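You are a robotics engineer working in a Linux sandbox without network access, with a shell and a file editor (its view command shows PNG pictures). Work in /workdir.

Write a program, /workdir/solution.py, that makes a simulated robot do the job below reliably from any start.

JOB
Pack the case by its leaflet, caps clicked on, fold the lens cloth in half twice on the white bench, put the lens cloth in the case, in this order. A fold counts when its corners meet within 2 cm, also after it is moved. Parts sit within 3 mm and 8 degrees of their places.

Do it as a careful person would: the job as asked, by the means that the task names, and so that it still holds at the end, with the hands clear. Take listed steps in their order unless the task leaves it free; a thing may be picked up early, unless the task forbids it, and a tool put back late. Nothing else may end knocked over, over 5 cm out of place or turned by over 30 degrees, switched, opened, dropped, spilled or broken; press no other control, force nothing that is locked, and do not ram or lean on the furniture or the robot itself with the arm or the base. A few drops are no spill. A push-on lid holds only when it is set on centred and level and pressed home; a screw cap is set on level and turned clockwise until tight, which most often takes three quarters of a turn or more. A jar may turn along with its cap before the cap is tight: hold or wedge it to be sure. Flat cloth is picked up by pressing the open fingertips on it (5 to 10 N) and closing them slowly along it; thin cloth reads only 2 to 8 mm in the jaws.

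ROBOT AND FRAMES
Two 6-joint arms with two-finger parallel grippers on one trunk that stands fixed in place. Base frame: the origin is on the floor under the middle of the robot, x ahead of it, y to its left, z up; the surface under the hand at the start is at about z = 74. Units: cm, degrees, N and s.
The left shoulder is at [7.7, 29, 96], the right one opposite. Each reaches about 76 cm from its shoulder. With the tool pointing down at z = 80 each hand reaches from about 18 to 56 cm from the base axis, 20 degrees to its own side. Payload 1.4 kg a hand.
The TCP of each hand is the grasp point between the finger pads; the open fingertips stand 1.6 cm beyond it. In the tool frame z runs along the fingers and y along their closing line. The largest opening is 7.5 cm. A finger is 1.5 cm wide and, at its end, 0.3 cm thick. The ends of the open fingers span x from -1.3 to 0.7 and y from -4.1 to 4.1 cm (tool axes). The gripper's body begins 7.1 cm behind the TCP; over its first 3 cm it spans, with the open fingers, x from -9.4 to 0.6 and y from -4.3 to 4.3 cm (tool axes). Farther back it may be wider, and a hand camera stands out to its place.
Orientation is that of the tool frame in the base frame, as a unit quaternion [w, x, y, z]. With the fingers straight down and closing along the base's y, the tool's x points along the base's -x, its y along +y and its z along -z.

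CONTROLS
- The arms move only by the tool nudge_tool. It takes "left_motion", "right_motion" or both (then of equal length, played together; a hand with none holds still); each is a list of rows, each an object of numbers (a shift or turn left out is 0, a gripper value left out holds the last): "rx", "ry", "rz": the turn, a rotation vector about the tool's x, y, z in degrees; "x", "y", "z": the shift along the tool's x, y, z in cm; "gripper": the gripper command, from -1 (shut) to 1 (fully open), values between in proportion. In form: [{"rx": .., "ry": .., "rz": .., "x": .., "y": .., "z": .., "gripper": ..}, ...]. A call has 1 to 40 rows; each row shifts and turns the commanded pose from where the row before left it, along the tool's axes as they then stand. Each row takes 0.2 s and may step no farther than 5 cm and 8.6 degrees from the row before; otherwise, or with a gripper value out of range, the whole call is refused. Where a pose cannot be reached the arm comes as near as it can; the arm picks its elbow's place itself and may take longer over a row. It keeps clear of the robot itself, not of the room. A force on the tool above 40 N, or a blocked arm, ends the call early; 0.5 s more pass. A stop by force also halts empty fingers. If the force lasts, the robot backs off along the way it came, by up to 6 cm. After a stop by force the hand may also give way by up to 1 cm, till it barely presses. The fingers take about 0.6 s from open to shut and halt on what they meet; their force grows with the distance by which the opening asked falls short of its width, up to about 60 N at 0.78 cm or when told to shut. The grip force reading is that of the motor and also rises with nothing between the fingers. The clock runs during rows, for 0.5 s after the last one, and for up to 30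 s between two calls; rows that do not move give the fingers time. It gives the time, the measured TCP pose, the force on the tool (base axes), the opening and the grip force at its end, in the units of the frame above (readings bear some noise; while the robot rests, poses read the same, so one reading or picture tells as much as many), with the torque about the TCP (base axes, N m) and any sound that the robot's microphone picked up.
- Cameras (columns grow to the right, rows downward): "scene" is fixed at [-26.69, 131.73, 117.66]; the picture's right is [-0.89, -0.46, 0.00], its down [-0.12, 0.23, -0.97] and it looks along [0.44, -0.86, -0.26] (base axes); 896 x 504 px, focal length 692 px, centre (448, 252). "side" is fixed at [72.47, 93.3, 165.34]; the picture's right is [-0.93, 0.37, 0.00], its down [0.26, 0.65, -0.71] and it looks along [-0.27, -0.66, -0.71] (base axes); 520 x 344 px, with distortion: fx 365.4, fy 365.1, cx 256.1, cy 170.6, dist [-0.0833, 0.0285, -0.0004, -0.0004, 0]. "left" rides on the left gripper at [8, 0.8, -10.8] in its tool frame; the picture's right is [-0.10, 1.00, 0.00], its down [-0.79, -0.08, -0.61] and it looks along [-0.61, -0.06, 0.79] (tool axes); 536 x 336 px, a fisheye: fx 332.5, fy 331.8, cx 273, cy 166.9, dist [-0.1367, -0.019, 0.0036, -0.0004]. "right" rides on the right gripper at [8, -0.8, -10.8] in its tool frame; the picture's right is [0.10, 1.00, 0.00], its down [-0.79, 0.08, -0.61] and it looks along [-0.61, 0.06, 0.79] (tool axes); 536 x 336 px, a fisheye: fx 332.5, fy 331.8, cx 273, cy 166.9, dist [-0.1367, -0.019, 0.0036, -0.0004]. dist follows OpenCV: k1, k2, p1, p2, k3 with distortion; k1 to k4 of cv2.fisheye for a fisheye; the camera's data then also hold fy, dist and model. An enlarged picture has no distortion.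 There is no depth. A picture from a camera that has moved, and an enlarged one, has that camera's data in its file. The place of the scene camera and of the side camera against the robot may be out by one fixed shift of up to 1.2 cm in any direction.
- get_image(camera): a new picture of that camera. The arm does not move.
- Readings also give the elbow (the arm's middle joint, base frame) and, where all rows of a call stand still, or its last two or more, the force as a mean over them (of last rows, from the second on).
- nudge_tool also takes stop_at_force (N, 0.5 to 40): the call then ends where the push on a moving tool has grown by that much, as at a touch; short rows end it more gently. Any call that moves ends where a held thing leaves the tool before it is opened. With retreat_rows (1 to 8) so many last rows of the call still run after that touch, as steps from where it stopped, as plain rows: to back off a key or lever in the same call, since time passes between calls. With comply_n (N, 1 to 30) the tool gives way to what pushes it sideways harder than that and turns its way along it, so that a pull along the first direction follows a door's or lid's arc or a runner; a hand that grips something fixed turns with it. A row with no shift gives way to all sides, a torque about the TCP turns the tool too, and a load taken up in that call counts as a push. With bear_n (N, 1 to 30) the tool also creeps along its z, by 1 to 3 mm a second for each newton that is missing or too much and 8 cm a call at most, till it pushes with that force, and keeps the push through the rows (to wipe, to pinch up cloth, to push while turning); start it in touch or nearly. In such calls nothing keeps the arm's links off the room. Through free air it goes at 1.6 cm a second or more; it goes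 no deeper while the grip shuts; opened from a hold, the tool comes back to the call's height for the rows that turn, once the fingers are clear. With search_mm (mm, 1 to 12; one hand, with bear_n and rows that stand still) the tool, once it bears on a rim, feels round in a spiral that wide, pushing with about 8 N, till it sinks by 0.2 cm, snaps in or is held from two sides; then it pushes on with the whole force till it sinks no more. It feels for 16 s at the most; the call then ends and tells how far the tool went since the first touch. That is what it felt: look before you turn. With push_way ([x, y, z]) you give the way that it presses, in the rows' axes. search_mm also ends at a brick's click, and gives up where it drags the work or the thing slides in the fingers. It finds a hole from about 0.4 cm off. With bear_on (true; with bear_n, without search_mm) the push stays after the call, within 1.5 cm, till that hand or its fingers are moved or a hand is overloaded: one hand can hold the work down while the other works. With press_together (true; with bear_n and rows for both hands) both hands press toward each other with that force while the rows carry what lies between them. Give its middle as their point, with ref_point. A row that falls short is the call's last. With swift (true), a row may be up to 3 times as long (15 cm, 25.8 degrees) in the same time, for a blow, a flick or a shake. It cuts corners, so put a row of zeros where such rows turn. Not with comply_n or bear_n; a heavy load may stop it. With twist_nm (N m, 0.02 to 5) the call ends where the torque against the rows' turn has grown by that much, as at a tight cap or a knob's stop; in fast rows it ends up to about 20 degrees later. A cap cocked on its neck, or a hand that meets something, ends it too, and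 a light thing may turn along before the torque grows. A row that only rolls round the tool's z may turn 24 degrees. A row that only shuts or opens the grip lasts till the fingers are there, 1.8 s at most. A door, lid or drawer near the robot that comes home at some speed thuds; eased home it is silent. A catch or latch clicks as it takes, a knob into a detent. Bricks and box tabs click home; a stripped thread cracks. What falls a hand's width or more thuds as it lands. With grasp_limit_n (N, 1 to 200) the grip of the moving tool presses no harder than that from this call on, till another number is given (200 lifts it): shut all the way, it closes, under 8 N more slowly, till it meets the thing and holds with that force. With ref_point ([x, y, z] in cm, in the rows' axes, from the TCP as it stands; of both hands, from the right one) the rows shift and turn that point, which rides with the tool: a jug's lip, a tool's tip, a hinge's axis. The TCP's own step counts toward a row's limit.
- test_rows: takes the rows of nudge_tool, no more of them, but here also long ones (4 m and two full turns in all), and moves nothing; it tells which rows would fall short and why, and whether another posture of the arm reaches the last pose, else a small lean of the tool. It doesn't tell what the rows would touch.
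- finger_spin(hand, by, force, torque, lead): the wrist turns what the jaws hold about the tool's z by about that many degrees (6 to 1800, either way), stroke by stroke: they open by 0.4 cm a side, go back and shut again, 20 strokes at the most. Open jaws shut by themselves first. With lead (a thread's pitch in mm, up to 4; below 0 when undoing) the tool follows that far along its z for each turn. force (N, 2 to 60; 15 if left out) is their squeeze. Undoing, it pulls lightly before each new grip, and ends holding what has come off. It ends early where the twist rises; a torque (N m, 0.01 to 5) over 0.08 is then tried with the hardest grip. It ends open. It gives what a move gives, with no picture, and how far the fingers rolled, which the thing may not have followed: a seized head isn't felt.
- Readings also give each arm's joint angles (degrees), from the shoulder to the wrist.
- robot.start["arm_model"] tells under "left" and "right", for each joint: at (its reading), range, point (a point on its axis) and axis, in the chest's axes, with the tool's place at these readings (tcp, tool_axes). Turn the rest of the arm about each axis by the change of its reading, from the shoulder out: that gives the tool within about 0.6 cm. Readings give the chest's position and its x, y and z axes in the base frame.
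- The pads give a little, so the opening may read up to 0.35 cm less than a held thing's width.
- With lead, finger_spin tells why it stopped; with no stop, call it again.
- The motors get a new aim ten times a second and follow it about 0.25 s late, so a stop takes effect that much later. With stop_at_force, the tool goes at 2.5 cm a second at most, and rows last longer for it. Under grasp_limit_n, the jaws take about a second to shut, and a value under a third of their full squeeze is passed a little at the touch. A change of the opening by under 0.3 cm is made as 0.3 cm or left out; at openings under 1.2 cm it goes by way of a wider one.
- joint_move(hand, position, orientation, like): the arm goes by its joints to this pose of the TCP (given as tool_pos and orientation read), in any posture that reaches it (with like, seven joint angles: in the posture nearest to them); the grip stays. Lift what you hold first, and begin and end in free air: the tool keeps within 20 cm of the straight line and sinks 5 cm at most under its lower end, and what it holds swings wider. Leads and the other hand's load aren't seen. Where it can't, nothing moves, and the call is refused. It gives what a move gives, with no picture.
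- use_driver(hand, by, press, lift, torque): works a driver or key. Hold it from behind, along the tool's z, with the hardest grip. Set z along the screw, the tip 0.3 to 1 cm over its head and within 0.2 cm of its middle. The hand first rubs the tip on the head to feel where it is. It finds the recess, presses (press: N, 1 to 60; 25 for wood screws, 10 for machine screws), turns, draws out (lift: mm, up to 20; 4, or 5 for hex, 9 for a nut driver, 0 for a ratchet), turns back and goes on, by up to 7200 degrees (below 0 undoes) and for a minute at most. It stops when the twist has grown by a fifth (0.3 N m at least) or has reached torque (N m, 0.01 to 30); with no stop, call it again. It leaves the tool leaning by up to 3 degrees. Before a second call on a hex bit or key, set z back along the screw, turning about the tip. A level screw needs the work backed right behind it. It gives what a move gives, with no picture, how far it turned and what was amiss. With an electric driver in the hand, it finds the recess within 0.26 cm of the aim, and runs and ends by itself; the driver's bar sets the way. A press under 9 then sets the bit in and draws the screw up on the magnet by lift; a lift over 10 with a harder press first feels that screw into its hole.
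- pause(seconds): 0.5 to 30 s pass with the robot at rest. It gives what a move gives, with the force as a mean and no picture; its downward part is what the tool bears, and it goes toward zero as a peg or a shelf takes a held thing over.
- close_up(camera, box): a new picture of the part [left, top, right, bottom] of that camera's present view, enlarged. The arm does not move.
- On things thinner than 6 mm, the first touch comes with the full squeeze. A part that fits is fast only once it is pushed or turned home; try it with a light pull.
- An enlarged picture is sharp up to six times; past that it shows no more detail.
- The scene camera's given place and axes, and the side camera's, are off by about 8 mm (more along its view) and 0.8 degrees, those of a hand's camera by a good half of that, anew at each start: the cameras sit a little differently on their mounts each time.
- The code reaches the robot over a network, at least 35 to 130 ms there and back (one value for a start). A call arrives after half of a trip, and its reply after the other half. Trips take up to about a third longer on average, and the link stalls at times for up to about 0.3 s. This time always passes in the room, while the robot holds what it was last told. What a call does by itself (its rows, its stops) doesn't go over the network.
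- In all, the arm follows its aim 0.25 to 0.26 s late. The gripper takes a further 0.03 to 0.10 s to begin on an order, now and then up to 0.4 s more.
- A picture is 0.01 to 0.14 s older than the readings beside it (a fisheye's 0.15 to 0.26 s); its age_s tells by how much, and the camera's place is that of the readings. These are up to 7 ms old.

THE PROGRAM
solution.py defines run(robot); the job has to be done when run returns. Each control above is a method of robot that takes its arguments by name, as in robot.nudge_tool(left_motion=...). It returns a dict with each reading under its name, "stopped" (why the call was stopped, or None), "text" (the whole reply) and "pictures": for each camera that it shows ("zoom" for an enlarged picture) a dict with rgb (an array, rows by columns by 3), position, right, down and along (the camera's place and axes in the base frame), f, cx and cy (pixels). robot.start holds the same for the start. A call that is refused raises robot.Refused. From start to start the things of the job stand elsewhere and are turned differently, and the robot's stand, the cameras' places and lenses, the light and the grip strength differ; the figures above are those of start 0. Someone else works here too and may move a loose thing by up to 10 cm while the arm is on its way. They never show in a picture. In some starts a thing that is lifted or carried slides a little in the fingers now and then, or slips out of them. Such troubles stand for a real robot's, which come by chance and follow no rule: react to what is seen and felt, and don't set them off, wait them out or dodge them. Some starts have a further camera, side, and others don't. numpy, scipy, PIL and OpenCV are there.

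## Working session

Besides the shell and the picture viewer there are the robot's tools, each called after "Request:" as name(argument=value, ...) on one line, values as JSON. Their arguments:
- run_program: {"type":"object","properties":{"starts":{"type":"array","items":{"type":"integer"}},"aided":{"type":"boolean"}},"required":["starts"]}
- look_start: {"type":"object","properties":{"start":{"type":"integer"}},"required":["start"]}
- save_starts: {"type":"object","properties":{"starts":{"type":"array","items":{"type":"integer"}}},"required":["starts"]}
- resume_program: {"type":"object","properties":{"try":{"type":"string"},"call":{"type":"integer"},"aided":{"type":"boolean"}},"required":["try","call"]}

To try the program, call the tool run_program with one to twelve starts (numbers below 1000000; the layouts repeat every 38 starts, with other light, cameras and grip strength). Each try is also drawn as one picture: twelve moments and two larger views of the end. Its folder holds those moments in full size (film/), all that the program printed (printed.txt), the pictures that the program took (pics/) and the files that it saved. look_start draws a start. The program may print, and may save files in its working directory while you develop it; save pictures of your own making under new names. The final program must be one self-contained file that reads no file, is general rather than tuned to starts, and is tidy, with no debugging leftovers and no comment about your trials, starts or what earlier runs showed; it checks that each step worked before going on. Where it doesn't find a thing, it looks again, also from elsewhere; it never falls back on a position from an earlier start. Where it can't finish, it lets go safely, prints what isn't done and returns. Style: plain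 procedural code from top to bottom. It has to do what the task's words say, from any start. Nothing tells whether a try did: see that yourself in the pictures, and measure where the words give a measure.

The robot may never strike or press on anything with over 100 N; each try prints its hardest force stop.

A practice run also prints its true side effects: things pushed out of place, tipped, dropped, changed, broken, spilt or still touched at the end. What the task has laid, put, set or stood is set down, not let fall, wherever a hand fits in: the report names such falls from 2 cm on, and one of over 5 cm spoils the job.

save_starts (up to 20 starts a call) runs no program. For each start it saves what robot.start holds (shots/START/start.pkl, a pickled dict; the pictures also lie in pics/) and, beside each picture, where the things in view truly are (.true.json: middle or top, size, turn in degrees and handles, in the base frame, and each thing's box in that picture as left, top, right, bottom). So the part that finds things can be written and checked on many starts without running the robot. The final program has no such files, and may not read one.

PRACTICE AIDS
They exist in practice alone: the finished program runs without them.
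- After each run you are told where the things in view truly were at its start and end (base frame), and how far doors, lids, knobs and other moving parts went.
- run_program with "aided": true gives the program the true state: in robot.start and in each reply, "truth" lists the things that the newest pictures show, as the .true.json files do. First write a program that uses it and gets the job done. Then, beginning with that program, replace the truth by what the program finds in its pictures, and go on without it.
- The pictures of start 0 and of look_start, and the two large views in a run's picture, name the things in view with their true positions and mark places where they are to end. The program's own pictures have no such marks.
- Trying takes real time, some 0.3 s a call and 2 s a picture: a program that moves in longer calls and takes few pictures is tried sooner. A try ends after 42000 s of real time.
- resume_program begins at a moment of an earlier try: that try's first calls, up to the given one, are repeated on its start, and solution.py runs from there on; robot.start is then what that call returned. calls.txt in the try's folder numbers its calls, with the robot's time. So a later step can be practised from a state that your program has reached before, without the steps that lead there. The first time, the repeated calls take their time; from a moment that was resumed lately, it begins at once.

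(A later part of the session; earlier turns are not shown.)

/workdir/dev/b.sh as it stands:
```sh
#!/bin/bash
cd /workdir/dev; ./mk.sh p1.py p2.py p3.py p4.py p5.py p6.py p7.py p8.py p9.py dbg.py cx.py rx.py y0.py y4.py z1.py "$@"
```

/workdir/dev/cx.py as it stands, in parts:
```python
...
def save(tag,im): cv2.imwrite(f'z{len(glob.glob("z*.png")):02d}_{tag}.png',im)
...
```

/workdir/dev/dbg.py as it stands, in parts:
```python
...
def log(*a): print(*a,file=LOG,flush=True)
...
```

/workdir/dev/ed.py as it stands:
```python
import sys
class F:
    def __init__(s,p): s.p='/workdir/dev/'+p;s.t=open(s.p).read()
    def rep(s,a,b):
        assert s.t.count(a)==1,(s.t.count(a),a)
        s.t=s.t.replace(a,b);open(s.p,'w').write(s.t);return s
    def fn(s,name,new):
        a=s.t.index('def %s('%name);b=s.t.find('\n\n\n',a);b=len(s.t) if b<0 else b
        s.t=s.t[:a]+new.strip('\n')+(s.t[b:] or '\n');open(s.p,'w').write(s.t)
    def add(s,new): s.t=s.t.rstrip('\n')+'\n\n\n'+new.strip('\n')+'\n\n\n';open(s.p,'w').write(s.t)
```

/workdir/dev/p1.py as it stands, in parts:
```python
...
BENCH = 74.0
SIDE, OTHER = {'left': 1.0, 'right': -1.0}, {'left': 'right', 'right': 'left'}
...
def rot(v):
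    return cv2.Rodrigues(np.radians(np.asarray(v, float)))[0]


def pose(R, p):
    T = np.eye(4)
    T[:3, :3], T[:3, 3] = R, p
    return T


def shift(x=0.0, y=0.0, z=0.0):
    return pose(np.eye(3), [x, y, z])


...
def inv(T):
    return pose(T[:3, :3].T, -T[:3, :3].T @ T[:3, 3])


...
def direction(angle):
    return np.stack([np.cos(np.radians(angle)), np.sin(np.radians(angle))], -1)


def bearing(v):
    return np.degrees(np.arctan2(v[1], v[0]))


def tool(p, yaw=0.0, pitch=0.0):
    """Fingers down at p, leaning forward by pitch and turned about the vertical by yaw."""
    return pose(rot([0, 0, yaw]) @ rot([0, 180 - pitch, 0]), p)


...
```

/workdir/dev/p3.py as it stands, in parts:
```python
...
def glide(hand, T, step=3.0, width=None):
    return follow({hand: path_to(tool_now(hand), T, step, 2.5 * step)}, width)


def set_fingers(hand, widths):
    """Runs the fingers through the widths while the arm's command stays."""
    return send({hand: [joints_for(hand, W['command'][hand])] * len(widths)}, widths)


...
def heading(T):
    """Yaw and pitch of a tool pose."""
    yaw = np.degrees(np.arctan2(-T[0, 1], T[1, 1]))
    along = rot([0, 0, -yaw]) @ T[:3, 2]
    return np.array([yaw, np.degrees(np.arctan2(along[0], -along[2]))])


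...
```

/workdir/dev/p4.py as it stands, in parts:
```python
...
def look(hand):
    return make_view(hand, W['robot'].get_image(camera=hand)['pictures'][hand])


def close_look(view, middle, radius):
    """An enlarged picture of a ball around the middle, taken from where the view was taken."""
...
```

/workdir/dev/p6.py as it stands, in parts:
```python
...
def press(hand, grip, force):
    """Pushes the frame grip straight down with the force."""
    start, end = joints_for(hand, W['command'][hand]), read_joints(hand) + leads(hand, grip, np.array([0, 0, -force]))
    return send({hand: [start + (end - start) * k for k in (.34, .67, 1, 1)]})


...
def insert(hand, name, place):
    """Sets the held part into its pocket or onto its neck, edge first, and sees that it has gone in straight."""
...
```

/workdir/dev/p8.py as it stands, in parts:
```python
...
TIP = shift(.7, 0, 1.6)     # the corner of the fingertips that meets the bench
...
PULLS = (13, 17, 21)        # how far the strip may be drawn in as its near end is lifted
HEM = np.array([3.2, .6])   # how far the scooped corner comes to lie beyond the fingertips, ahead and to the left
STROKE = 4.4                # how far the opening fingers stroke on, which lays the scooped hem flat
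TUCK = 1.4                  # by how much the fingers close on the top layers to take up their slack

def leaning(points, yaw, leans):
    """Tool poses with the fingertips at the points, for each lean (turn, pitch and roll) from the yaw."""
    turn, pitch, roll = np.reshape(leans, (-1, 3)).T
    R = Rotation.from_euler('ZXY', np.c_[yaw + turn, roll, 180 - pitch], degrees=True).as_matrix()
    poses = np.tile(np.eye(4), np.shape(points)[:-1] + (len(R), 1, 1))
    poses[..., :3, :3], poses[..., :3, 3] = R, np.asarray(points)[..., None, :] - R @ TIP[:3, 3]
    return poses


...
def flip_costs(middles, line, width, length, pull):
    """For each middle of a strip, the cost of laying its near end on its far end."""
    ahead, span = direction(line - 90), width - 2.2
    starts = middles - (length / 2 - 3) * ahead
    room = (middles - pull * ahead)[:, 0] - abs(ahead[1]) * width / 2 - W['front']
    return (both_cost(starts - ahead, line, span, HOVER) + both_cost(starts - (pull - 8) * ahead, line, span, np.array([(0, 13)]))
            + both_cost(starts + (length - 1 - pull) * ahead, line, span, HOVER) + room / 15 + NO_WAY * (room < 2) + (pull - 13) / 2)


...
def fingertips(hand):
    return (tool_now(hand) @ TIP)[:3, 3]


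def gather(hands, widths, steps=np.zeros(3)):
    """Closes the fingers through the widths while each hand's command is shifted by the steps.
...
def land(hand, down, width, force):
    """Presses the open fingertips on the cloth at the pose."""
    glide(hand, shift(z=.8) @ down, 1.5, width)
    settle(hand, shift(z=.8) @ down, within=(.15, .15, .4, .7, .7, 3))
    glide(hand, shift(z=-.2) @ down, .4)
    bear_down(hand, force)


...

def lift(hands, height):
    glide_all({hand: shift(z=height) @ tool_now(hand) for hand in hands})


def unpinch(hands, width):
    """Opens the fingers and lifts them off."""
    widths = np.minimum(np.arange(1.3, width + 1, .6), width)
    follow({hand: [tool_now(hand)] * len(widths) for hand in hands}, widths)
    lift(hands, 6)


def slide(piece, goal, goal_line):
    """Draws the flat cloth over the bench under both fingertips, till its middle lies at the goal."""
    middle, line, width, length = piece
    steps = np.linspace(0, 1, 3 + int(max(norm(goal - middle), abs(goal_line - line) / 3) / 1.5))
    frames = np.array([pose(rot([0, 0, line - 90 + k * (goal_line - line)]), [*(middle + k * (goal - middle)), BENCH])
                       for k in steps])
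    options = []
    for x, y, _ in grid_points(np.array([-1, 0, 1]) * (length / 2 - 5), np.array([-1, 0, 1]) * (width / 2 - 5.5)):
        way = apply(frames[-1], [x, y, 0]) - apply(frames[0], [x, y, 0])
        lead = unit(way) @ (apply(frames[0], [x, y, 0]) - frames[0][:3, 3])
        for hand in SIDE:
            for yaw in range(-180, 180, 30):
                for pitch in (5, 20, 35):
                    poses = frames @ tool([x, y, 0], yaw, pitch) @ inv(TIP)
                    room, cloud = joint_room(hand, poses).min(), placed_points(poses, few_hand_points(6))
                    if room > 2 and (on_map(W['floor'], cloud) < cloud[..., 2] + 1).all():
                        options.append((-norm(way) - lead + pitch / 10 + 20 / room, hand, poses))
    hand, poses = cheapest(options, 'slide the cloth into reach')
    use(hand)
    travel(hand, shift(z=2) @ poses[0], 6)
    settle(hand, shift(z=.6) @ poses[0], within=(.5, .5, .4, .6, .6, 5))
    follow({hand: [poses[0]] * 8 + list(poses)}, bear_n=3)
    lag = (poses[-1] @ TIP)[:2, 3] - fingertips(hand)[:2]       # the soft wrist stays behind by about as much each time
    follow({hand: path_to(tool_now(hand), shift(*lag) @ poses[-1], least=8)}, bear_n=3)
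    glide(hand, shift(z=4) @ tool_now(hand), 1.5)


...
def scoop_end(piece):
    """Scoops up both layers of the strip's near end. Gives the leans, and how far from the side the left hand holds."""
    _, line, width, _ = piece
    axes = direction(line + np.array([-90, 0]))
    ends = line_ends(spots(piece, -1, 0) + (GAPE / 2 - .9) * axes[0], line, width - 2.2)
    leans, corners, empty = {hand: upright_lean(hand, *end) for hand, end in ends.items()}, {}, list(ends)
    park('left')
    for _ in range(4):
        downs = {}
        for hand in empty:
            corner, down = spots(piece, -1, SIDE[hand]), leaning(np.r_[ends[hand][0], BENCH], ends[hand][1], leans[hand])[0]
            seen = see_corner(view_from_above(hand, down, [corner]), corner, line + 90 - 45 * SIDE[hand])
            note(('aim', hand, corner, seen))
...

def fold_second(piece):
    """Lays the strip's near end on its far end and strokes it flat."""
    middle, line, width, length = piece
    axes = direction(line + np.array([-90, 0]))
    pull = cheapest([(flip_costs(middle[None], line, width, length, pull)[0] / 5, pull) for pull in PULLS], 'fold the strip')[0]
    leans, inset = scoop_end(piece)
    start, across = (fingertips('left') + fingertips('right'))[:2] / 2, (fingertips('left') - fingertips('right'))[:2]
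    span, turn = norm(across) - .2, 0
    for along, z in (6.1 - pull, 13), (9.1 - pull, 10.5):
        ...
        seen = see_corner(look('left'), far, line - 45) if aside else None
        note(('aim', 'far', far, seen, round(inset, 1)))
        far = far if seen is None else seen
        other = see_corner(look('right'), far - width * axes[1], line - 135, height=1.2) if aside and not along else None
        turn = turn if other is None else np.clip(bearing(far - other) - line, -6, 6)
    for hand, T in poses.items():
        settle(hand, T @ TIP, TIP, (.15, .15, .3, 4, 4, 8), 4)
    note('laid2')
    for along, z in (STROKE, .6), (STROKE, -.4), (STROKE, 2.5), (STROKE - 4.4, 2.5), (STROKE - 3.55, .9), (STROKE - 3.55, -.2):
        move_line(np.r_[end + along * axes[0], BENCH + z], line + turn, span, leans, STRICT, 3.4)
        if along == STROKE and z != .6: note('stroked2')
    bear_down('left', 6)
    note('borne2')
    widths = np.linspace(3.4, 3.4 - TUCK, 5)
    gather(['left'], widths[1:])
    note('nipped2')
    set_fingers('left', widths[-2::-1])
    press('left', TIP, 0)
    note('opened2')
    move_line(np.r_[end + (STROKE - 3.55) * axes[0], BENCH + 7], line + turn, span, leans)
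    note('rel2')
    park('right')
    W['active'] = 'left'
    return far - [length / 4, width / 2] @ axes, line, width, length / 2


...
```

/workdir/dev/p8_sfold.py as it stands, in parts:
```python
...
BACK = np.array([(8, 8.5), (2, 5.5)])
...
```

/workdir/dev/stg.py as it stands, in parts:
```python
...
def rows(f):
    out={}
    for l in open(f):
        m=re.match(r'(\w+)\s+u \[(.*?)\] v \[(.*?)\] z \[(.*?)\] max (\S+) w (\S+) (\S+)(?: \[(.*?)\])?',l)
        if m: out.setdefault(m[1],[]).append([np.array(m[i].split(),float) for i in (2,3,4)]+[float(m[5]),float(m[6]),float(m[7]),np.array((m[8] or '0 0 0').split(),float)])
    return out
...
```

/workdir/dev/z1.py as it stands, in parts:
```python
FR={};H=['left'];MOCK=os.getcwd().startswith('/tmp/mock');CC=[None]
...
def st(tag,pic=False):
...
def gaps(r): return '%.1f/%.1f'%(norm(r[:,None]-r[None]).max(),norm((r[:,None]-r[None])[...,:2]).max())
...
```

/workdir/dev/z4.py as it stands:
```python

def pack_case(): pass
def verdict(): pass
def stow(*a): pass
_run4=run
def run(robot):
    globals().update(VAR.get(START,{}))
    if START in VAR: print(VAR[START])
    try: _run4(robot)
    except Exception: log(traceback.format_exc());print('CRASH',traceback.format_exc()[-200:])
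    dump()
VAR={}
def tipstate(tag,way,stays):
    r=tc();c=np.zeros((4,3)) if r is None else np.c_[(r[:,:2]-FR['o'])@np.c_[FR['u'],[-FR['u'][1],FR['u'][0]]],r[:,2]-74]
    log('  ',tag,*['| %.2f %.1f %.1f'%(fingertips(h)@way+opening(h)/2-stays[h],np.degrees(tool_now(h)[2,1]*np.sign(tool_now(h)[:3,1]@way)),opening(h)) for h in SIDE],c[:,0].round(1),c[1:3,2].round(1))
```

```bash
cd /workdir/dev; cat > /tmp/e.py <<'EOF'
import sys;sys.path.insert(0,'/workdir/dev')
from ed import F
f=F('p8.py')
a=f.t.index("    for along, z in (STROKE, .6)");b=f.t.index("    note('rel2')")
f.rep(f.t[a:b],"""    for hand in SIDE:
        smooth_hem(hand, poses[hand], axes[0])
    lift(SIDE, 7)
""")
f.rep('''def fold_second(piece):''','''def smooth_hem(hand, laid, ahead):
    """Lets go of the rolled hem and unrolls it: one finger holds the cloth down behind it while the other opens over it."""
    unpinch([hand], 2, 3.5)
    note('free2')
    back = (laid @ TIP)[:3, 3] * [1, 1, 0] + np.r_[-BACK * ahead, BENCH]
    down = pose(rot(SKIM * np.r_[ahead[1], -ahead[0], 0]) @ tool(back, *heading(laid))[:3, :3], back) @ inv(TIP)
    glide(hand, shift(z=3.5) @ down, 1.5, 1.2)
    land(hand, down, 1.2, 4)
    note('borne2')
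    widths, along = np.arange(1.6, SPREAD, .4), down[:3, 1] * np.sign(down[:2, 1] @ ahead)
    gather([hand], widths, np.outer((widths - 1.2) / 2, along))
    note('stroked2')


def fold_second(piece):''')
f.rep("def unpinch(hands, width):","def unpinch(hands, width, height=6):").rep("    lift(hands, 6)\n","    lift(hands, height)\n")
a=f.t.index("STROKE = 4.4");b=f.t.index("\n\n\ndef leaning")
f.rep(f.t[a:b],"BACK, SKIM, SPREAD, EDGE = 3.0, 4, 7.3, 1.1")
f.rep("ahead, span = direction(line - 90), width - 2.2","ahead, span = direction(line - 90), width - 2 * EDGE").rep("axes[0], line, width - 2.2)","axes[0], line, width - 2 * EDGE)")
EOF
python3 /tmp/e.py; cat > z9.py <<'EOF'

FR['pics']=()
_note2=note
def note(tag):
    _note2(tag)
    if tag in ZOOM and not MOCK:
        v=look('left');z=close_look(v,fingertips('left')*[1,1,0]+[0,0,75 if tag in('free2','rel2') else fingertips('left')[2]+.5],5);save(tag,cv2.resize((z['image']*z['white']).clip(0,255).astype(np.uint8)[...,::-1],(240,240),interpolation=cv2.INTER_AREA))
ZOOM=('lifted2','laid2','free2','rel2')
def starts(k,n=12): return [2204+38*(k+i//3)+(11,4,30)[i%3] for i in range(n)]
EOF
cat > v.py <<'EOF'
VAR=dict(zip(starts(2),[{}]*6+[dict(EDGE=1.9)]*6))
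EOF
cat > pv.py <<'EOF'
from stg import *
for r in sys.argv[1:]:
    for d in sorted(glob.glob('/workdir/runs/%s_*'%r)):
        s=d.split('/')[-1].split('_start')[1]
        try: R=rows(d+'/log.txt');R['rel2'];R['strip'];R['stroked2']
        except Exception: print(s,'-');continue
        u,v,z,*o=R['strip'][0];s+=' g %s s %s'%(f(v[0]-v[3],v[1]-v[2]),f(u[1]-u[2]))
        u,v,z,*o=R['shut2'][-1];s+=' w%s %d %d'%('*'*(len(R['shut2'])-1),o[1]*100,o[2]*100)
        for t,k in (('laid2',0),('free2',0),('stroked2',0),('rel2',0)):
            try: u,v,z,m,_,_,tip=R[t][k]
            except Exception: continue
            s+=' |%s'%f((u[1]+u[2]-u[0]-u[3])/2,(v[1]+v[2]-v[0]-v[3])/2)
            if t=='laid2': b=np.array([u[0]+u[3],v[0]+v[3]])/2
            elif t!='stroked2': s+=' d %s z %.1f %.1f'%(f(u[1]-u[2]),z[1],z[2])
            if t=='rel2': s+=' B %s =%.1f'%(f(*(np.array([u[0]+u[3],v[0]+v[3]])/2-b)),m)
        print(s)
EOF
cat > zm.py <<'EOF'
"""montage of zooms: python3 zm.py run size start.."""
import cv2,glob,sys,numpy as np
n=int(sys.argv[2]);cols=[]
for d in sorted(glob.glob('/workdir/runs/%s_*'%sys.argv[1])):
    if sys.argv[3:] and d.split('start')[-1] not in sys.argv[3:]: continue
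    F=sorted(glob.glob(d+'/z*.png'));tags=list(dict.fromkeys(f.split('_')[-1] for f in F))
    cols.append([cv2.resize(cv2.imread([f for f in F if f.endswith('_'+t)][-1 if t[:4]=='lift' else 0]),(n,n),interpolation=cv2.INTER_AREA) for t in tags])
m=max(map(len,cols));cv2.imwrite('/workdir/v/a.png',np.hstack([np.vstack(c+[np.zeros((n,n,3),np.uint8)]*(m-len(c))) for c in cols]))
EOF
./b.sh z4.py z9.py v.py; timeout 550 python3 mock.py 11; tail -3 /tmp/mock/log.txt; python3 -c "print([2204+38*(2+i//3)+(11,4,30)[i%3] for i in range(12)])"
```

```text
MOCK 11 done 88 calls 216 s sim 56 s real
aim far [44.38 23.91] None -0.6
aim far [44.38 23.91] None -0.6
STAGE PACKET call 113 213.1999999999972 55 (array([38.66, 15.75]), 100.0, 14.099998474121094, 14.099997520446777)
[2291, 2284, 2310, 2329, 2322, 2348, 2367, 2360, 2386, 2405, 2398, 2424]
```

Request:
run_program(starts=[2291,2284,2310,2329,2367,2360,2386,2405], aided=true)

```text
start 2291: the program ran to its end; ended at 301 s after 156 calls; force stops 0; side effects: none; picture: runs/101_start2291/film.png
truly, at the start (base frame, cm): polish tin middle [38.0, -22.0, 75.6], turned -149.0 degrees; eye loupe middle [39.4, -46.8, 75.8], turned -65.0 degrees; lens brush middle [28.4, -19.5, 77.8], turned 173.0 degrees; dust blower middle [30.0, -39.6, 78.6], turned -156.0 degrees; swab tube middle [38.0, -32.6, 77.5], turned -173.0 degrees; lens cleaner middle [34.3, -14.1, 78.1], turned 105.0 degrees; cleaner cap middle [33.0, -5.1, 75.3], turned 153.0 degrees; swab cap middle [38.8, -6.1, 74.7], turned -56.0 degrees; polish cap middle [29.2, -28.3, 74.6], turned 79.0 degrees; lens cloth middle [51.2, 20.4, 74.0], its own corners [[39.4, 37.4, 74.1], [34.4, 9.7, 74.1], [62.2, 4.1, 74.1], [67.2, 31.8,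 74.1]], 100% lying open; white bench top [59.0, -6.5, 74.0], turned -90.0 degrees; case top [53.0, -30.9, 74.5], turned -90.0 degrees; blue case middle [53.0, -24.5, 75.2], turned -90.0 degrees
truly, at the end (base frame, cm): polish tin middle [38.0, -22.0, 75.6], turned -149.0 degrees; eye loupe middle [39.4, -46.8, 75.8], turned -65.0 degrees; lens brush middle [28.4, -19.5, 77.8], turned 173.0 degrees; dust blower middle [30.0, -39.6, 78.6], turned -156.0 degrees; swab tube middle [38.0, -32.6, 77.5], turned -173.0 degrees; lens cleaner middle [34.3, -14.1, 78.1], turned 105.0 degrees; cleaner cap middle [33.0, -5.1, 75.3], turned 153.0 degrees; swab cap middle [38.8, -6.1, 74.7], turned -56.0 degrees; polish cap middle [29.2, -28.3, 74.6], turned 79.0 degrees; lens cloth middle [36.0, 14.2, 74.4], its own corners [[40.9, 23.0, 74.2], [41.7, 21.5, 74.8], [40.2, 21.5, 75.4], [40.5, 21.9, 74.1]], 27% lying open; white bench top [59.0, -6.5, 74.0], turned -90.0 degrees; case top [53.0, -30.9, 74.5], turned -90.0 degrees; lamp hood middle [47.5, 73.0, 76.8], turned -90.0 degrees; spot lens middle [37.5, 76.5, 74.5], turned -90.0 degrees
{}
fold 1 gap 0.7 0.3 shear -0.6 -0.4 rel2 2.0/1.7

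start 2284: the program ran to its end; ended at 332 s after 159 calls; force stops 0; side effects: none; picture: runs/101_start2284/film.png
truly, at the start (base frame, cm): polish tin middle [31.2, -34.3, 75.6], turned -82.0 degrees; eye loupe middle [37.9, -22.4, 75.8], turned -93.0 degrees; lens brush middle [37.7, -28.2, 77.8], turned 51.0 degrees; dust blower middle [34.0, -43.2, 78.6], turned 106.0 degrees; swab tube middle [38.0, -8.8, 77.5], turned -84.0 degrees; lens cleaner middle [29.7, -26.4, 78.1], turned -116.0 degrees; cleaner cap middle [36.3, -3.0, 75.3], turned 171.0 degrees; swab cap middle [28.4, -4.0, 74.7], turned -64.0 degrees; polish cap middle [29.4, -19.3, 74.6], turned -78.0 degrees; lens cloth middle [47.6, 25.7, 74.0], its own corners [[33.2, 40.5, 74.1], [32.8, 12.4, 74.1], [61.1, 11.4, 74.1], [61.6, 39.5, 74.1]], 100% lying open; white bench top [59.0, -1.5, 74.0], turned -90.0 degrees; case top [53.0, -25.9, 74.5], turned -90.0 degrees; blue case middle [53.0, -19.5, 75.2], turned -90.0 degrees
truly, at the end (base frame, cm): polish tin middle [31.2, -34.3, 75.6], turned -82.0 degrees; eye loupe middle [37.9, -22.4, 75.8], turned -93.0 degrees; lens brush middle [37.7, -28.2, 77.8], turned 51.0 degrees; dust blower middle [34.0, -43.2, 78.6], turned 106.0 degrees; swab tube middle [38.0, -8.8, 77.5], turned -84.0 degrees; lens cleaner middle [29.7, -26.4, 78.1], turned -116.0 degrees; cleaner cap middle [36.3, -3.0, 75.3], turned 171.0 degrees; swab cap middle [28.4, -4.0, 74.7], turned -64.0 degrees; polish cap middle [29.4, -19.3, 74.6], turned -78.0 degrees; lens cloth middle [41.9, 17.1, 74.4], its own corners [[49.8, 23.0, 74.2], [49.3, 21.4, 75.5], [48.2, 22.7, 75.6], [49.5, 22.3, 74.1]], 26% lying open; white bench top [59.0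, -1.5, 74.0], turned -90.0 degrees; case top [53.0, -25.9, 74.5], turned -90.0 degrees; lamp hood middle [47.5, 78.0, 76.8], turned -90.0 degrees
{}
fold 1 gap 0.5 -0.3 shear -0.3 -0.4 rel2 2.1/1.7

start 2310: the program ran to its end; ended at 320 s after 158 calls; force stops 0; side effects: none; picture: runs/101_start2310/film.png
truly, at the start (base frame, cm): polish tin middle [40.2, -47.1, 75.6], turned -83.0 degrees; eye loupe middle [38.0, -30.1, 75.8], turned 155.0 degrees; lens brush middle [36.6, -22.4, 77.8], turned -58.0 degrees; dust blower middle [31.2, -43.0, 78.6], turned -77.0 degrees; swab tube middle [24.5, -21.0, 77.5], turned 141.0 degrees; lens cleaner middle [35.9, -13.5, 78.1], turned 143.0 degrees; cleaner cap middle [41.7, -3.4, 75.3], turned -29.0 degrees; swab cap middle [30.8, -3.3, 74.7], turned 1.0 degrees; polish cap middle [30.8, -22.9, 74.6], turned -96.0 degrees; lens cloth middle [46.5, 15.8, 74.0], its own corners [[27.8, 24.5, 74.1], [37.6, -1.7, 74.1], [64.3, 7.4, 74.1], [54.6, 33.8, 74.1]], 100% lying open; white bench top [59.0, -6.5, 74.0], turned -90.0 degrees; case top [53.0, -30.9, 74.5], turned -90.0 degrees; blue case middle [53.0, -24.5, 75.2], turned -90.0 degrees
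truly, at the end (base frame, cm): polish tin middle [40.2, -47.1, 75.6], turned -83.0 degrees; eye loupe middle [38.0, -30.1, 75.8], turned 155.0 degrees; lens brush middle [36.6, -22.4, 77.8], turned -58.0 degrees; dust blower middle [31.2, -43.0, 78.6], turned -77.0 degrees; swab tube middle [24.5, -21.0, 77.5], turned 141.0 degrees; lens cleaner middle [35.9, -13.5, 78.1], turned 143.0 degrees; cleaner cap middle [41.7, -3.4, 75.3], turned -29.0 degrees; swab cap middle [30.8, -3.3, 74.7], turned 1.0 degrees; polish cap middle [30.8, -22.9, 74.6], turned -96.0 degrees; lens cloth middle [35.7, 16.6, 74.5], its own corners [[40.2, 25.6, 74.2], [40.2, 24.4, 75.3], [39.1, 24.5, 75.4], [40.0, 24.9, 74.1]], 27% lying open; white bench top [59.0, -6.5, 74.0], turned -90.0 degrees; case top [53.0, -30.9, 74.5], turned -90.0 degrees; lamp hood middle [47.5, 73.0, 76.8], turned -90.0 degrees; spot lens middle [37.5, 76.5, 74.5], turned -90.0 degrees
{}
fold 1 gap 0.3 -0.2 shear -0.2 -0.3 rel2 2.0/1.6

start 2329: the program ran to its end; ended at 303 s after 156 calls; force stops 0; side effects: none; picture: runs/101_start2329/film.png
truly, at the start (base frame, cm): polish tin middle [38.0, -22.0, 75.6], turned -149.0 degrees; eye loupe middle [39.4, -46.9, 75.8], turned -65.0 degrees; lens brush middle [28.4, -19.5, 77.8], turned 173.0 degrees; dust blower middle [30.0, -39.6, 78.6], turned -156.0 degrees; swab tube middle [38.0, -32.6, 77.5], turned -173.0 degrees; lens cleaner middle [34.2, -14.1, 78.1], turned 105.0 degrees; cleaner cap middle [33.0, -5.1, 75.3], turned 153.0 degrees; swab cap middle [38.8, -6.2, 74.7], turned -56.0 degrees; polish cap middle [29.2, -28.3, 74.6], turned 79.0 degrees; lens cloth middle [51.2, 20.3, 74.0], its own corners [[39.4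, 37.3, 74.1], [34.4, 9.7, 74.1], [62.2, 4.1, 74.1], [67.3, 31.7, 74.1]], 100% lying open; white bench top [59.0, -6.5, 74.0], turned -90.0 degrees; case top [53.0, -30.9, 74.5], turned -90.0 degrees; blue case middle [53.0, -24.5, 75.2], turned -90.0 degrees; leaflet middle [78.4, -24.5, 87.3], turned -92.0 degrees
truly, at the end (base frame, cm): polish tin middle [38.0, -22.0, 75.6], turned -149.0 degrees; eye loupe middle [39.4, -46.9, 75.8], turned -65.0 degrees; lens brush middle [28.4, -19.5, 77.8], turned 173.0 degrees; dust blower middle [30.0, -39.6, 78.6], turned -156.0 degrees; swab tube middle [38.0, -32.6, 77.5], turned -173.0 degrees; lens cleaner middle [34.2, -14.1, 78.1], turned 105.0 degrees; cleaner cap middle [33.0, -5.1, 75.3], turned 153.0 degrees; swab cap middle [38.8, -6.2, 74.7], turned -56.0 degrees; polish cap middle [29.2, -28.3, 74.6], turned 79.0 degrees; lens cloth middle [36.5, 16.6, 74.3], its own corners [[42.6, 24.8, 74.2], [42.3, 23.7, 75.1], [41.1, 23.7, 75.3], [42.0, 23.9, 74.1]], 27% lying open; white bench top [59.0, -6.5, 74.0], turned -90.0 degrees; case top [53.0, -30.9, 74.5], turned -90.0 degrees; lamp hood middle [47.5, 73.0, 76.8], turned -90.0 degrees; spot lens middle [37.5, 76.5, 74.5], turned -90.0 degrees
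{}
fold 1 gap 0.7 0.2 shear -0.5 -0.5 rel2 2.2/1.9

start 2367: the program ran to its end; ended at 301 s after 161 calls; force stops 0; side effects: none; picture: runs/101_start2367/film.png
truly, at the start (base frame, cm): polish tin middle [38.0, -22.0, 75.6], turned -149.0 degrees; eye loupe middle [39.4, -46.9, 75.8], turned -65.0 degrees; lens brush middle [28.4, -19.5, 77.8], turned 173.0 degrees; dust blower middle [30.0, -39.6, 78.6], turned -156.0 degrees; swab tube middle [38.0, -32.6, 77.5], turned -173.0 degrees; lens cleaner middle [34.2, -14.1, 78.1], turned 105.0 degrees; cleaner cap middle [33.0, -5.1, 75.3], turned 153.0 degrees; swab cap middle [38.8, -6.2, 74.7], turned -56.0 degrees; polish cap middle [29.2, -28.3, 74.6], turned 79.0 degrees; lens cloth middle [51.2, 20.3, 74.0], its own corners [[39.4, 37.3, 74.1], [34.4, 9.7, 74.1], [62.2, 4.1, 74.1], [67.3, 31.7, 74.1]], 100% lying open; white bench top [59.0, -6.5, 74.0], turned -90.0 degrees; case top [53.0, -30.9, 74.5], turned -90.0 degrees; blue case middle [53.0, -24.5, 75.2], turned -90.0 degrees; leaflet middle [78.4, -24.5, 87.3], turned -92.0 degrees
truly, at the end (base frame, cm): polish tin middle [38.0, -22.0, 75.6], turned -149.0 degrees; eye loupe middle [39.4, -46.9, 75.8], turned -65.0 degrees; lens brush middle [28.4, -19.5, 77.8], turned 173.0 degrees; dust blower middle [30.0, -39.6, 78.6], turned -156.0 degrees; swab tube middle [38.0, -32.6, 77.5], turned -173.0 degrees; lens cleaner middle [34.2, -14.1, 78.1], turned 105.0 degrees; cleaner cap middle [33.0, -5.1, 75.3], turned 153.0 degrees; swab cap middle [38.8, -6.2, 74.7], turned -56.0 degrees; polish cap middle [29.2, -28.3, 74.6], turned 79.0 degrees; lens cloth middle [35.9, 14.7, 74.5], its own corners [[39.9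, 23.5, 74.1], [40.1, 22.8, 75.1], [39.2, 22.9, 75.4], [40.0, 22.5, 74.1]], 26% lying open; white bench top [59.0, -6.5, 74.0], turned -90.0 degrees; case top [53.0, -30.9, 74.5], turned -90.0 degrees; lamp hood middle [47.5, 73.0, 76.8], turned -90.0 degrees; spot lens middle [37.5, 76.5, 74.5], turned -90.0 degrees
{'EDGE': 1.9}
fold 1 gap 0.9 0.1 shear -0.4 -0.3 rel2 1.6/1.0

start 2360: the program ran to its end; ended at 332 s after 168 calls; force stops 0; side effects: none; picture: runs/101_start2360/film.png
truly, at the start (base frame, cm): polish tin middle [31.2, -34.3, 75.6], turned -82.0 degrees; eye loupe middle [37.9, -22.4, 75.8], turned -93.0 degrees; lens brush middle [37.7, -28.2, 77.8], turned 51.0 degrees; dust blower middle [34.0, -43.2, 78.6], turned 106.0 degrees; swab tube middle [38.0, -8.8, 77.5], turned -84.0 degrees; lens cleaner middle [29.7, -26.4, 78.1], turned -116.0 degrees; cleaner cap middle [36.3, -3.0, 75.3], turned 171.0 degrees; swab cap middle [28.4, -4.0, 74.7], turned -64.0 degrees; polish cap middle [29.4, -19.3, 74.6], turned -78.0 degrees; lens cloth middle [47.6, 25.7, 74.0], its own corners [[33.2, 40.5, 74.1], [32.8, 12.4, 74.1], [61.1, 11.4, 74.1], [61.6, 39.5, 74.1]], 100% lying open; white bench top [59.0, -1.5, 74.0], turned -90.0 degrees; case top [53.0, -25.9, 74.5], turned -90.0 degrees; blue case middle [53.0, -19.5, 75.2], turned -90.0 degrees
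truly, at the end (base frame, cm): polish tin middle [31.2, -34.3, 75.6], turned -82.0 degrees; eye loupe middle [37.9, -22.4, 75.8], turned -93.0 degrees; lens brush middle [37.7, -28.2, 77.8], turned 51.0 degrees; dust blower middle [34.0, -43.2, 78.6], turned 106.0 degrees; swab tube middle [38.0, -8.8, 77.5], turned -84.0 degrees; lens cleaner middle [29.7, -26.4, 78.1], turned -116.0 degrees; cleaner cap middle [31.2, -8.2, 75.3], turned 168.0 degrees; swab cap middle [28.4, -4.0, 74.7], turned -64.0 degrees; polish cap middle [29.4, -19.3, 74.6], turned -78.0 degrees; lens cloth middle [41.6, 15.6, 74.3], its own corners [[50.1, 21.6, 74.1], [49.5, 20.6, 74.3], [47.8, 21.0, 74.8], [49.3, 20.6, 74.1]], 28% lying open; white bench top [59.0, -1.5, 74.0], turned -90.0 degrees; case top [53.0, -25.9, 74.5], turned -90.0 degrees; lamp hood middle [47.5, 78.0, 76.8], turned -90.0 degrees
{'EDGE': 1.9}
fold 1 gap -0.4 -0.0 shear -1.0 -0.9 rel2 2.5/2.4

start 2386: the program ran to its end; ended at 318 s after 155 calls; force stops 0; side effects: none; picture: runs/101_start2386/film.png
truly, at the start (base frame, cm): polish tin middle [40.2, -47.1, 75.6], turned -83.0 degrees; eye loupe middle [38.0, -30.1, 75.8], turned 155.0 degrees; lens brush middle [36.6, -22.4, 77.8], turned -58.0 degrees; dust blower middle [31.2, -43.0, 78.6], turned -77.0 degrees; swab tube middle [24.5, -21.0, 77.5], turned 141.0 degrees; lens cleaner middle [35.8, -13.5, 78.1], turned 143.0 degrees; cleaner cap middle [41.7, -3.5, 75.3], turned -29.0 degrees; swab cap middle [30.8, -3.3, 74.7], turned 1.0 degrees; polish cap middle [30.8, -22.9, 74.6], turned -96.0 degrees; lens cloth middle [46.5, 15.8, 74.0], its own corners [[27.8, 24.5, 74.1], [37.6, -1.7, 74.1], [64.3, 7.4,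 74.1], [54.6, 33.8, 74.1]], 100% lying open; white bench top [59.0, -6.5, 74.0], turned -90.0 degrees; case top [53.0, -30.9, 74.5], turned -90.0 degrees; blue case middle [53.0, -24.5, 75.2], turned -90.0 degrees
truly, at the end (base frame, cm): polish tin middle [40.2, -47.1, 75.6], turned -83.0 degrees; eye loupe middle [38.0, -30.1, 75.8], turned 155.0 degrees; lens brush middle [36.6, -22.4, 77.8], turned -58.0 degrees; dust blower middle [31.2, -43.0, 78.6], turned -77.0 degrees; swab tube middle [24.5, -21.0, 77.5], turned 141.0 degrees; lens cleaner middle [35.8, -13.5, 78.1], turned 143.0 degrees; cleaner cap middle [41.7, -3.5, 75.3], turned -29.0 degrees; swab cap middle [30.8, -3.3, 74.7], turned 1.0 degrees; polish cap middle [30.8, -22.9, 74.6], turned -96.0 degrees; lens cloth middle [36.2, 14.8, 74.5], its own corners [[41.1, 23.1, 74.2], [41.5, 22.1, 74.9], [40.4, 22.5, 75.4], [41.0, 22.7, 74.1]], 26% lying open; white bench top [59.0, -6.5, 74.0], turned -90.0 degrees; case top [53.0, -30.9, 74.5], turned -90.0 degrees; lamp hood middle [47.5, 73.0, 76.8], turned -90.0 degrees; spot lens middle [37.5, 76.5, 74.5], turned -90.0 degrees
{'EDGE': 1.9}
fold 1 gap 0.2 -0.2 shear -0.4 -0.4 rel2 1.5/1.2

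start 2405: the program ran to its end; ended at 305 s after 157 calls; force stops 0; side effects: none; picture: runs/101_start2405/film.png
truly, at the start (base frame, cm): polish tin middle [38.0, -22.0, 75.6], turned -149.0 degrees; eye loupe middle [39.4, -46.9, 75.8], turned -65.0 degrees; lens brush middle [28.4, -19.5, 77.8], turned 173.0 degrees; dust blower middle [30.0, -39.6, 78.6], turned -156.0 degrees; swab tube middle [38.0, -32.6, 77.5], turned -173.0 degrees; lens cleaner middle [34.2, -14.1, 78.1], turned 105.0 degrees; cleaner cap middle [33.0, -5.1, 75.3], turned 153.0 degrees; swab cap middle [38.8, -6.2, 74.7], turned -56.0 degrees; polish cap middle [29.2, -28.3, 74.6], turned 79.0 degrees; lens cloth middle [51.2, 20.3, 74.0], its own corners [[39.4, 37.3, 74.1], [34.4, 9.7, 74.1], [62.2, 4.1, 74.1], [67.3, 31.7, 74.1]], 100% lying open; white bench top [59.0, -6.5, 74.0], turned -90.0 degrees; case top [53.0, -30.9, 74.5], turned -90.0 degrees; blue case middle [53.0, -24.5, 75.2], turned -90.0 degrees
truly, at the end (base frame, cm): polish tin middle [38.0, -22.0, 75.6], turned -149.0 degrees; eye loupe middle [39.4, -46.9, 75.8], turned -65.0 degrees; lens brush middle [28.4, -19.5, 77.8], turned 173.0 degrees; dust blower middle [30.0, -39.6, 78.6], turned -156.0 degrees; swab tube middle [38.0, -32.6, 77.5], turned -173.0 degrees; lens cleaner middle [34.2, -14.1, 78.1], turned 105.0 degrees; cleaner cap middle [33.0, -5.1, 75.3], turned 153.0 degrees; swab cap middle [38.8, -6.2, 74.7], turned -56.0 degrees; polish cap middle [29.2, -28.3, 74.6], turned 79.0 degrees; lens cloth middle [36.4, 14.6, 74.4], its own corners [[40.4, 23.3, 74.1], [40.3, 22.6, 75.4], [39.3, 22.5, 75.7], [39.6, 22.3, 74.1]], 28% lying open; white bench top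 [59.0, -6.5, 74.0], turned -90.0 degrees; case top [53.0, -30.9, 74.5], turned -90.0 degrees; lamp hood middle [47.5, 73.0, 76.8], turned -90.0 degrees; spot lens middle [37.5, 76.5, 74.5], turned -90.0 degrees
{'EDGE': 1.9}
fold 1 gap -0.1 0.3 shear -0.8 -0.7 rel2 2.1/1.4
```

```bash
cd /workdir/dev; python3 pv.py 101; python3 zm.py 101 190
```

```text
2284 g +.4 -.3 s +.4 w 21 42 |-3.3 -.5 |-4.7 -.4 d -.2 z 1.3 1.1 |-3.5 -.8 |-.8 -.8 d +1.3 z 1.5 1.6 B -1.0 +.1 =2.1
2291 g +.7 +.3 s +.4 w 26 27 |-3.0 -.1 |-3.6 +.2 d +.3 z 1.9 1.6 |-.2 -1.1 |-.1 -0.9 d +1.5 z 0.8 1.4 B -.8 -.1 =2.0
2310 g +.6 -.2 s +.3 w 30 38 |-3.4 +.1 |-4.2 +.2 d +.1 z 1.6 1.5 |-3.0 +.1 |-.7 -.6 d +1.0 z 1.3 1.4 B +.1 -.3 =2.0
2329 g +.7 +.2 s +.5 w 53 42 |-3.7 +.4 |-4.3 +.7 d +.2 z 2.0 1.5 |-1.4 -.3 |-.8 -.5 d +1.1 z 1.1 1.3 B -1.0 -.0 =2.2
2360 g -.4 -.0 s +.9 w 22 22 |-3.4 -1.2 |-3.2 -.8 d +.8 z 3.0 1.6 |-1.2 -1.1 |-.9 -.5 d +1.8 z 0.3 0.8 B -.9 -.3 =2.5
2367 g +.9 +.1 s +.3 w 27 27 |-3.2 -.2 |-3.6 +.4 d +.3 z 1.9 1.7 |-.8 -.1 |-.3 +.0 d +.9 z 1.1 1.4 B -.8 -.4 =1.6
2386 g +.2 -.2 s +.4 w 27 48 |-3.3 +.2 |-3.9 +.6 d +.2 z 1.8 1.6 |-.8 -.4 |-.3 -.5 d +.9 z 0.9 1.4 B -1.0 +.0 =1.5
2405 g -.1 +.3 s +.7 w 23 44 |-3.1 -.6 |-4.4 -.4 d -.6 z 2.3 1.6 |-.2 -1.8 |-.2 -.2 d +1.0 z 1.4 1.7 B -.9 -.1 =2.1
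```

View /workdir/v/a.png

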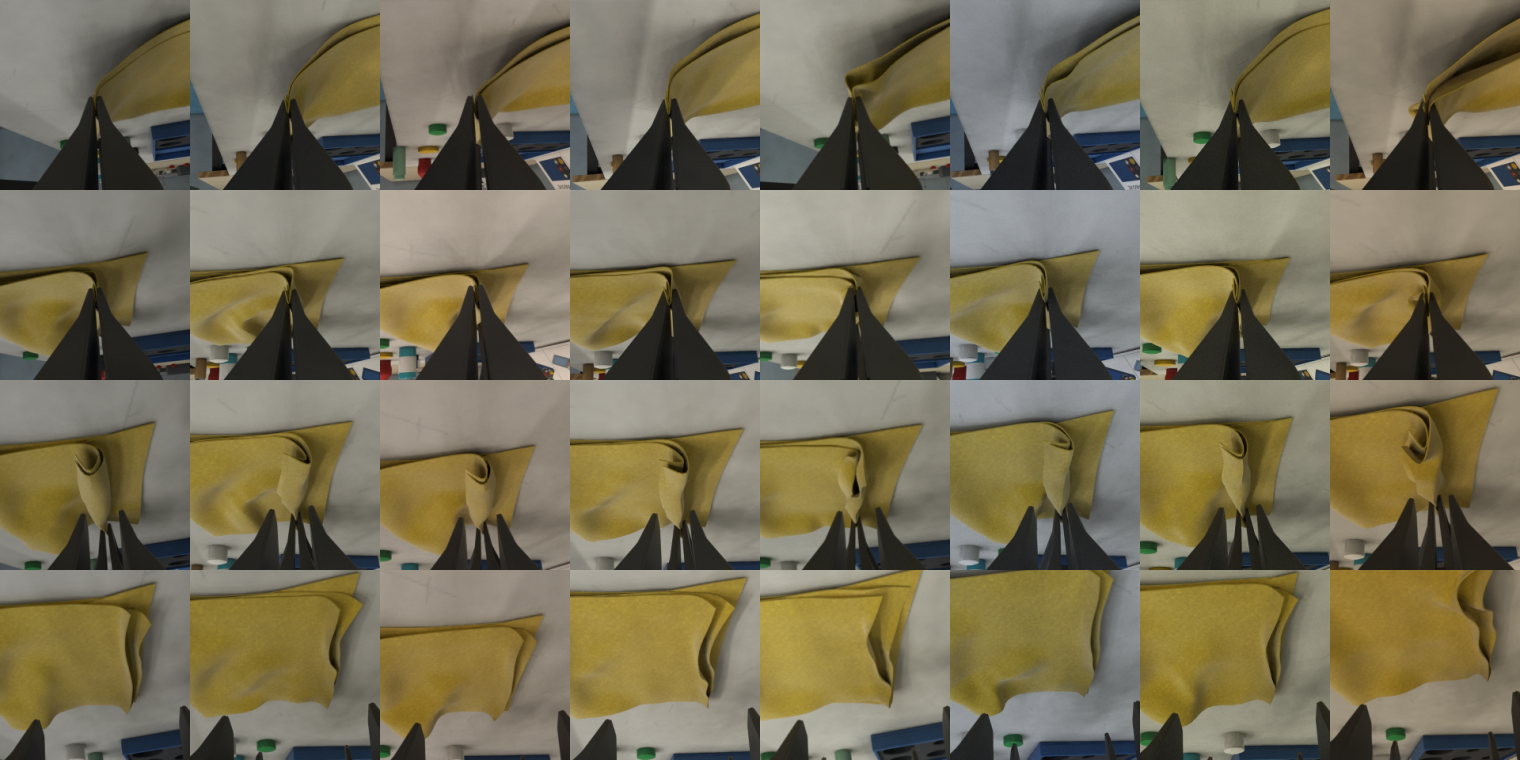

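```bash
cd /workdir/dev; grep -E "^(laid2|free2|borne2|stroked2|rel2)" ../runs/101_start{2284,2310,2367}/log.txt -h | tr -s ' ' | cut -c1-125; cat > /tmp/e.py <<'EOF'
import sys;sys.path.insert(0,'/workdir/dev')
from ed import F
f=F('p8.py')
f.rep("BACK, SKIM, SPREAD, EDGE = 3.0, 4, 7.3, 1.1","BACK, SKIM, SPREAD, EDGE, LEAD = 3.0, 4, 7.3, 1.6, 1.0")
f.rep("np.outer((widths - 1.2) / 2, along)","np.outer((widths - 1.2) / 2 + LEAD, along)")
f.rep("HEM = np.array([3.2, .6])","HEM = np.array([2.7, .2])")
EOF
python3 /tmp/e.py; cat > v.py <<'EOF'
VAR=dict(zip(starts(6),[{}]*3+[dict(BACK=3.6)]*3+[dict(BACK=3.6,SKIM=2)]*3))
_sh=smooth_hem;L={}
def smooth_hem(hand,laid,ahead): L[hand]=laid;L['a']=ahead;_sh(hand,laid,ahead)
ZOOM=('borne2','stroked2','rel2','on2')
def stow(piece,course):
    FR['follow']=0;hand='left';ahead=L['a'];laid=L[hand]
    for tuck in (0,1.4,2.4):
        back=(laid@TIP)[:3,3]*[1,1,0]+np.r_[-.1*ahead,BENCH]
        down=pose(rot(2*np.r_[ahead[1],-ahead[0],0])@tool(back,*heading(laid))[:3,:3],back)@inv(TIP)
        glide(hand,shift(z=3.5)@down,1.5,1.2);land(hand,down,1.2,6)
        widths,along=np.linspace(1.6,3.6,6),np.r_[ahead,0]
        gather([hand],widths,np.outer((widths-1.2)/2+1,along));press(hand,TIP,7)
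        if not tuck: note('on2')
        if tuck: w=np.linspace(3.6,3.6-tuck,5);gather([hand],w[1:]);st('nip');set_fingers(hand,w[-2::-1])
        press(hand,TIP,0);lift([hand],5);r=st('end')
        if r is not None: print('>',gaps(r),end=' ')
EOF
cat >> pv.py <<'EOF'
        if 'end' in R: print('    ',*['|%s d %s z %.1f %.1f =%.1f'%(f((u[1]+u[2]-u[0]-u[3])/2,(v[1]+v[2]-v[0]-v[3])/2),f(u[1]-u[2]),z[1],z[2],m) for u,v,z,m,*_ in R['end']])
EOF
./b.sh z4.py z9.py v.py; timeout 550 python3 mock.py 11; python3 -c "print([2204+38*(6+i//3)+(11,4,30)[i%3] for i in range(12)])"
```

```text
laid2 u [14.7 11.3 11.2 14.5] v [1.5 0.6 0.8 0.8] z [0.2 1.5 1.3 0.1] max 3.7 w 0.21 0.42 [10.6 0. 1. ] 121
free2 u [14.6 9.7 9.9 14.4] v [1.5 0.6 0.9 0.8] z [0.2 1.3 1.1 0.1] max 5.0 w 1.86 0.42 [10.4 0.1 4.3] 125
borne2 u [14.6 9.5 9.7 14.4] v [1.5 0.6 1. 0.8] z [0.2 1.2 1. 0.1] max 5.2 w 1.16 0.42 [ 7.4 0.2 -0.2] 134
stroked2 u [13.6 10.2 9.9 13.5] v [2. 0.5 1.1 1.2] z [0.2 2.1 2. 0.1] max 4.2 w 7.24 0.42 [ 9.6 0.4 -0.1] 135
free2 u [13.6 13.4 11.9 13.5] v [2. 0.3 1.2 1.2] z [0.2 1.5 1.7 0.1] max 2.4 w 7.24 1.86 [ 9.6 0.4 -0.1] 137
borne2 u [13.5 13.4 11.9 13.4] v [2.1 0.4 1.3 1.3] z [0.2 1.5 1.7 0.1] max 2.4 w 7.24 1.14 [ 9.6 0.4 -0.1] 143
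stroked2 u [13.6 13.4 12.1 13.5] v [ 1.6 -0.1 1. 0.8] z [0.2 1.5 1.6 0.1] max 2.1 w 7.24 7.24 [ 9.6 0.4 -0.1] 144
rel2 u [13.6 13.4 12.1 13.5] v [ 1.6 -0.1 1. 0.8] z [0.2 1.5 1.6 0.1] max 2.1 w 7.24 7.24 [9.5 0.4 6.8] 145
laid2 u [14.7 11.2 11.2 14.4] v [3.1 2.8 3. 2.4] z [0.2 1.4 1.2 0.1] max 3.7 w 0.29 0.38 [10.7 3.2 0.7] 118
free2 u [14.7 10.4 10.3 14.4] v [3.2 2.9 3.1 2.4] z [0.2 1.6 1.5 0.1] max 4.6 w 1.88 0.38 [10.5 3.4 4.1] 122
borne2 u [14.7 10.4 10.3 14.4] v [3.2 2.9 3.1 2.4] z [0.2 1.6 1.4 0.1] max 4.6 w 1.17 0.38 [ 7.5 3.4 -0.4] 129
stroked2 u [14.7 11.6 11.6 14.4] v [3.2 2.8 3.1 2.5] z [0.2 2.2 2.2 0.1] max 3.7 w 7.2 0.38 [10.2 3.7 -0.3] 130
free2 u [14.7 14.4 13.6 14.4] v [3.2 2.7 3. 2.5] z [0.2 1.5 1.5 0.1] max 1.7 w 7.2 1.93 [10.2 3.7 -0.3] 132
borne2 u [14.7 14.3 13.4 14.4] v [3.2 2.3 2.7 2.5] z [0.2 1.4 1.5 0.1] max 1.9 w 7.2 1.23 [10.2 3.7 -0.3] 144
stroked2 u [14.8 14.5 13.6 14.4] v [2.7 1.8 2.2 2.1] z [0.2 1.3 1.4 0.1] max 1.8 w 7.2 7.17 [10.2 3.7 -0.3] 145
rel2 u [14.8 14.4 13.4 14.4] v [2.7 1.6 2. 2.1] z [0.2 1.3 1.4 0.1] max 2.0 w 7.21 7.17 [10. 3.7 6.5] 146
laid2 u [14.8 11.4 11.6 14.6] v [1.9 1.4 1.2 1. ] z [0.2 1.4 1. 0.1] max 3.6 w 0.27 0.27 [12. 0.4 0.9] 118
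free2 u [14.8 11.2 10.9 14.6] v [1.9 1.8 1.9 1. ] z [0.2 1.9 1.7 0.1] max 4.1 w 1.87 0.27 [11.5 0.6 4.4] 122
borne2 u [14.8 11.7 11.4 14.6] v [1.7 1.7 1.8 0.9] z [0.2 1.7 1.6 0.1] max 3.7 w 1.16 0.27 [8.9 0.3 0.2] 134
stroked2 u [13.8 13.4 12.6 13.7] v [2. 1.3 1.6 1.1] z [0.1 1.6 1.7 0.1] max 2.0 w 7.24 0.27 [11.1 0.5 0.3] 135
free2 u [13.8 13.9 13.3 13.7] v [2. 1.3 1.7 1.1] z [0.1 1.1 1.3 0.1] max 1.4 w 7.24 1.87 [11.1 0.5 0.3] 137
borne2 u [13.7 13.8 13.3 13.7] v [2.1 1.6 1.8 1.2] z [0.1 1.1 1.3 0.1] max 1.4 w 7.24 1.16 [11.1 0.5 0.3] 145
stroked2 u [13.9 14.1 13.5 13.7] v [1.7 1.1 1.5 0.8] z [0.1 1. 1.1 0.1] max 1.3 w 7.24 7.22 [11.1 0.5 0.3] 146
rel2 u [14. 14. 13.1 13.8] v [1.5 0.8 1.2 0.5] z [0.1 1.1 1.4 0.1] max 1.6 w 7.24 7.22 [11. 0.5 7.4] 147
MOCK 11 done 116 calls 259 s sim 58 s real
[2443, 2436, 2462, 2481, 2474, 2500, 2519, 2512, 2538, 2557, 2550, 2576]
```

```bash
cd /workdir/dev; cat > /tmp/e.py <<'EOF'
import sys;sys.path.insert(0,'/workdir/dev')
from ed import F
f=F('p8.py')
f.fn('smooth_hem','''
def smooth_hem(laid, ahead):
    """Lets go of the rolled hem and unrolls it: one finger holds the cloth down behind it while the other opens over it."""
    unpinch(laid, 2, 3.5)
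    note('free2')
    skim = rot(SKIM * np.r_[ahead[1], -ahead[0], 0])
    for hand, T in laid.items():
        back = np.r_[(T @ TIP)[:2, 3] - BACK * ahead, BENCH]
        down = pose(skim @ tool(back, *heading(T))[:3, :3], back) @ inv(TIP)
        glide(hand, shift(z=3.5) @ down, 1.5, 1.2)
        land(hand, down, 1.2, 4)
    note('borne2')
    widths = np.arange(1.6, SPREAD, .4)
    gather(laid, widths, np.outer((widths - 1.2) / 2 + LEAD, skim[:, :2] @ ahead))
    note('stroked2')
''')
f.rep("""    for hand in SIDE:
        smooth_hem(hand, poses[hand], axes[0])
""","""    smooth_hem(poses, axes[0])
""")
f=F('v.py')
f.rep("def smooth_hem(hand,laid,ahead): L[hand]=laid;L['a']=ahead;_sh(hand,laid,ahead)","def smooth_hem(laid,ahead): L.update(laid,a=ahead);log('laid',*[heading(T) for T in laid.values()],bearing(ahead));_sh(laid,ahead)")
EOF
python3 /tmp/e.py; ./b.sh z4.py z9.py v.py; timeout 550 python3 mock.py 11; grep ^laid /tmp/mock/log.txt
```

```text
MOCK 11 done 113 calls 254 s sim 60 s real
laid [100.  35.] [-80.  35.] 10.0
```

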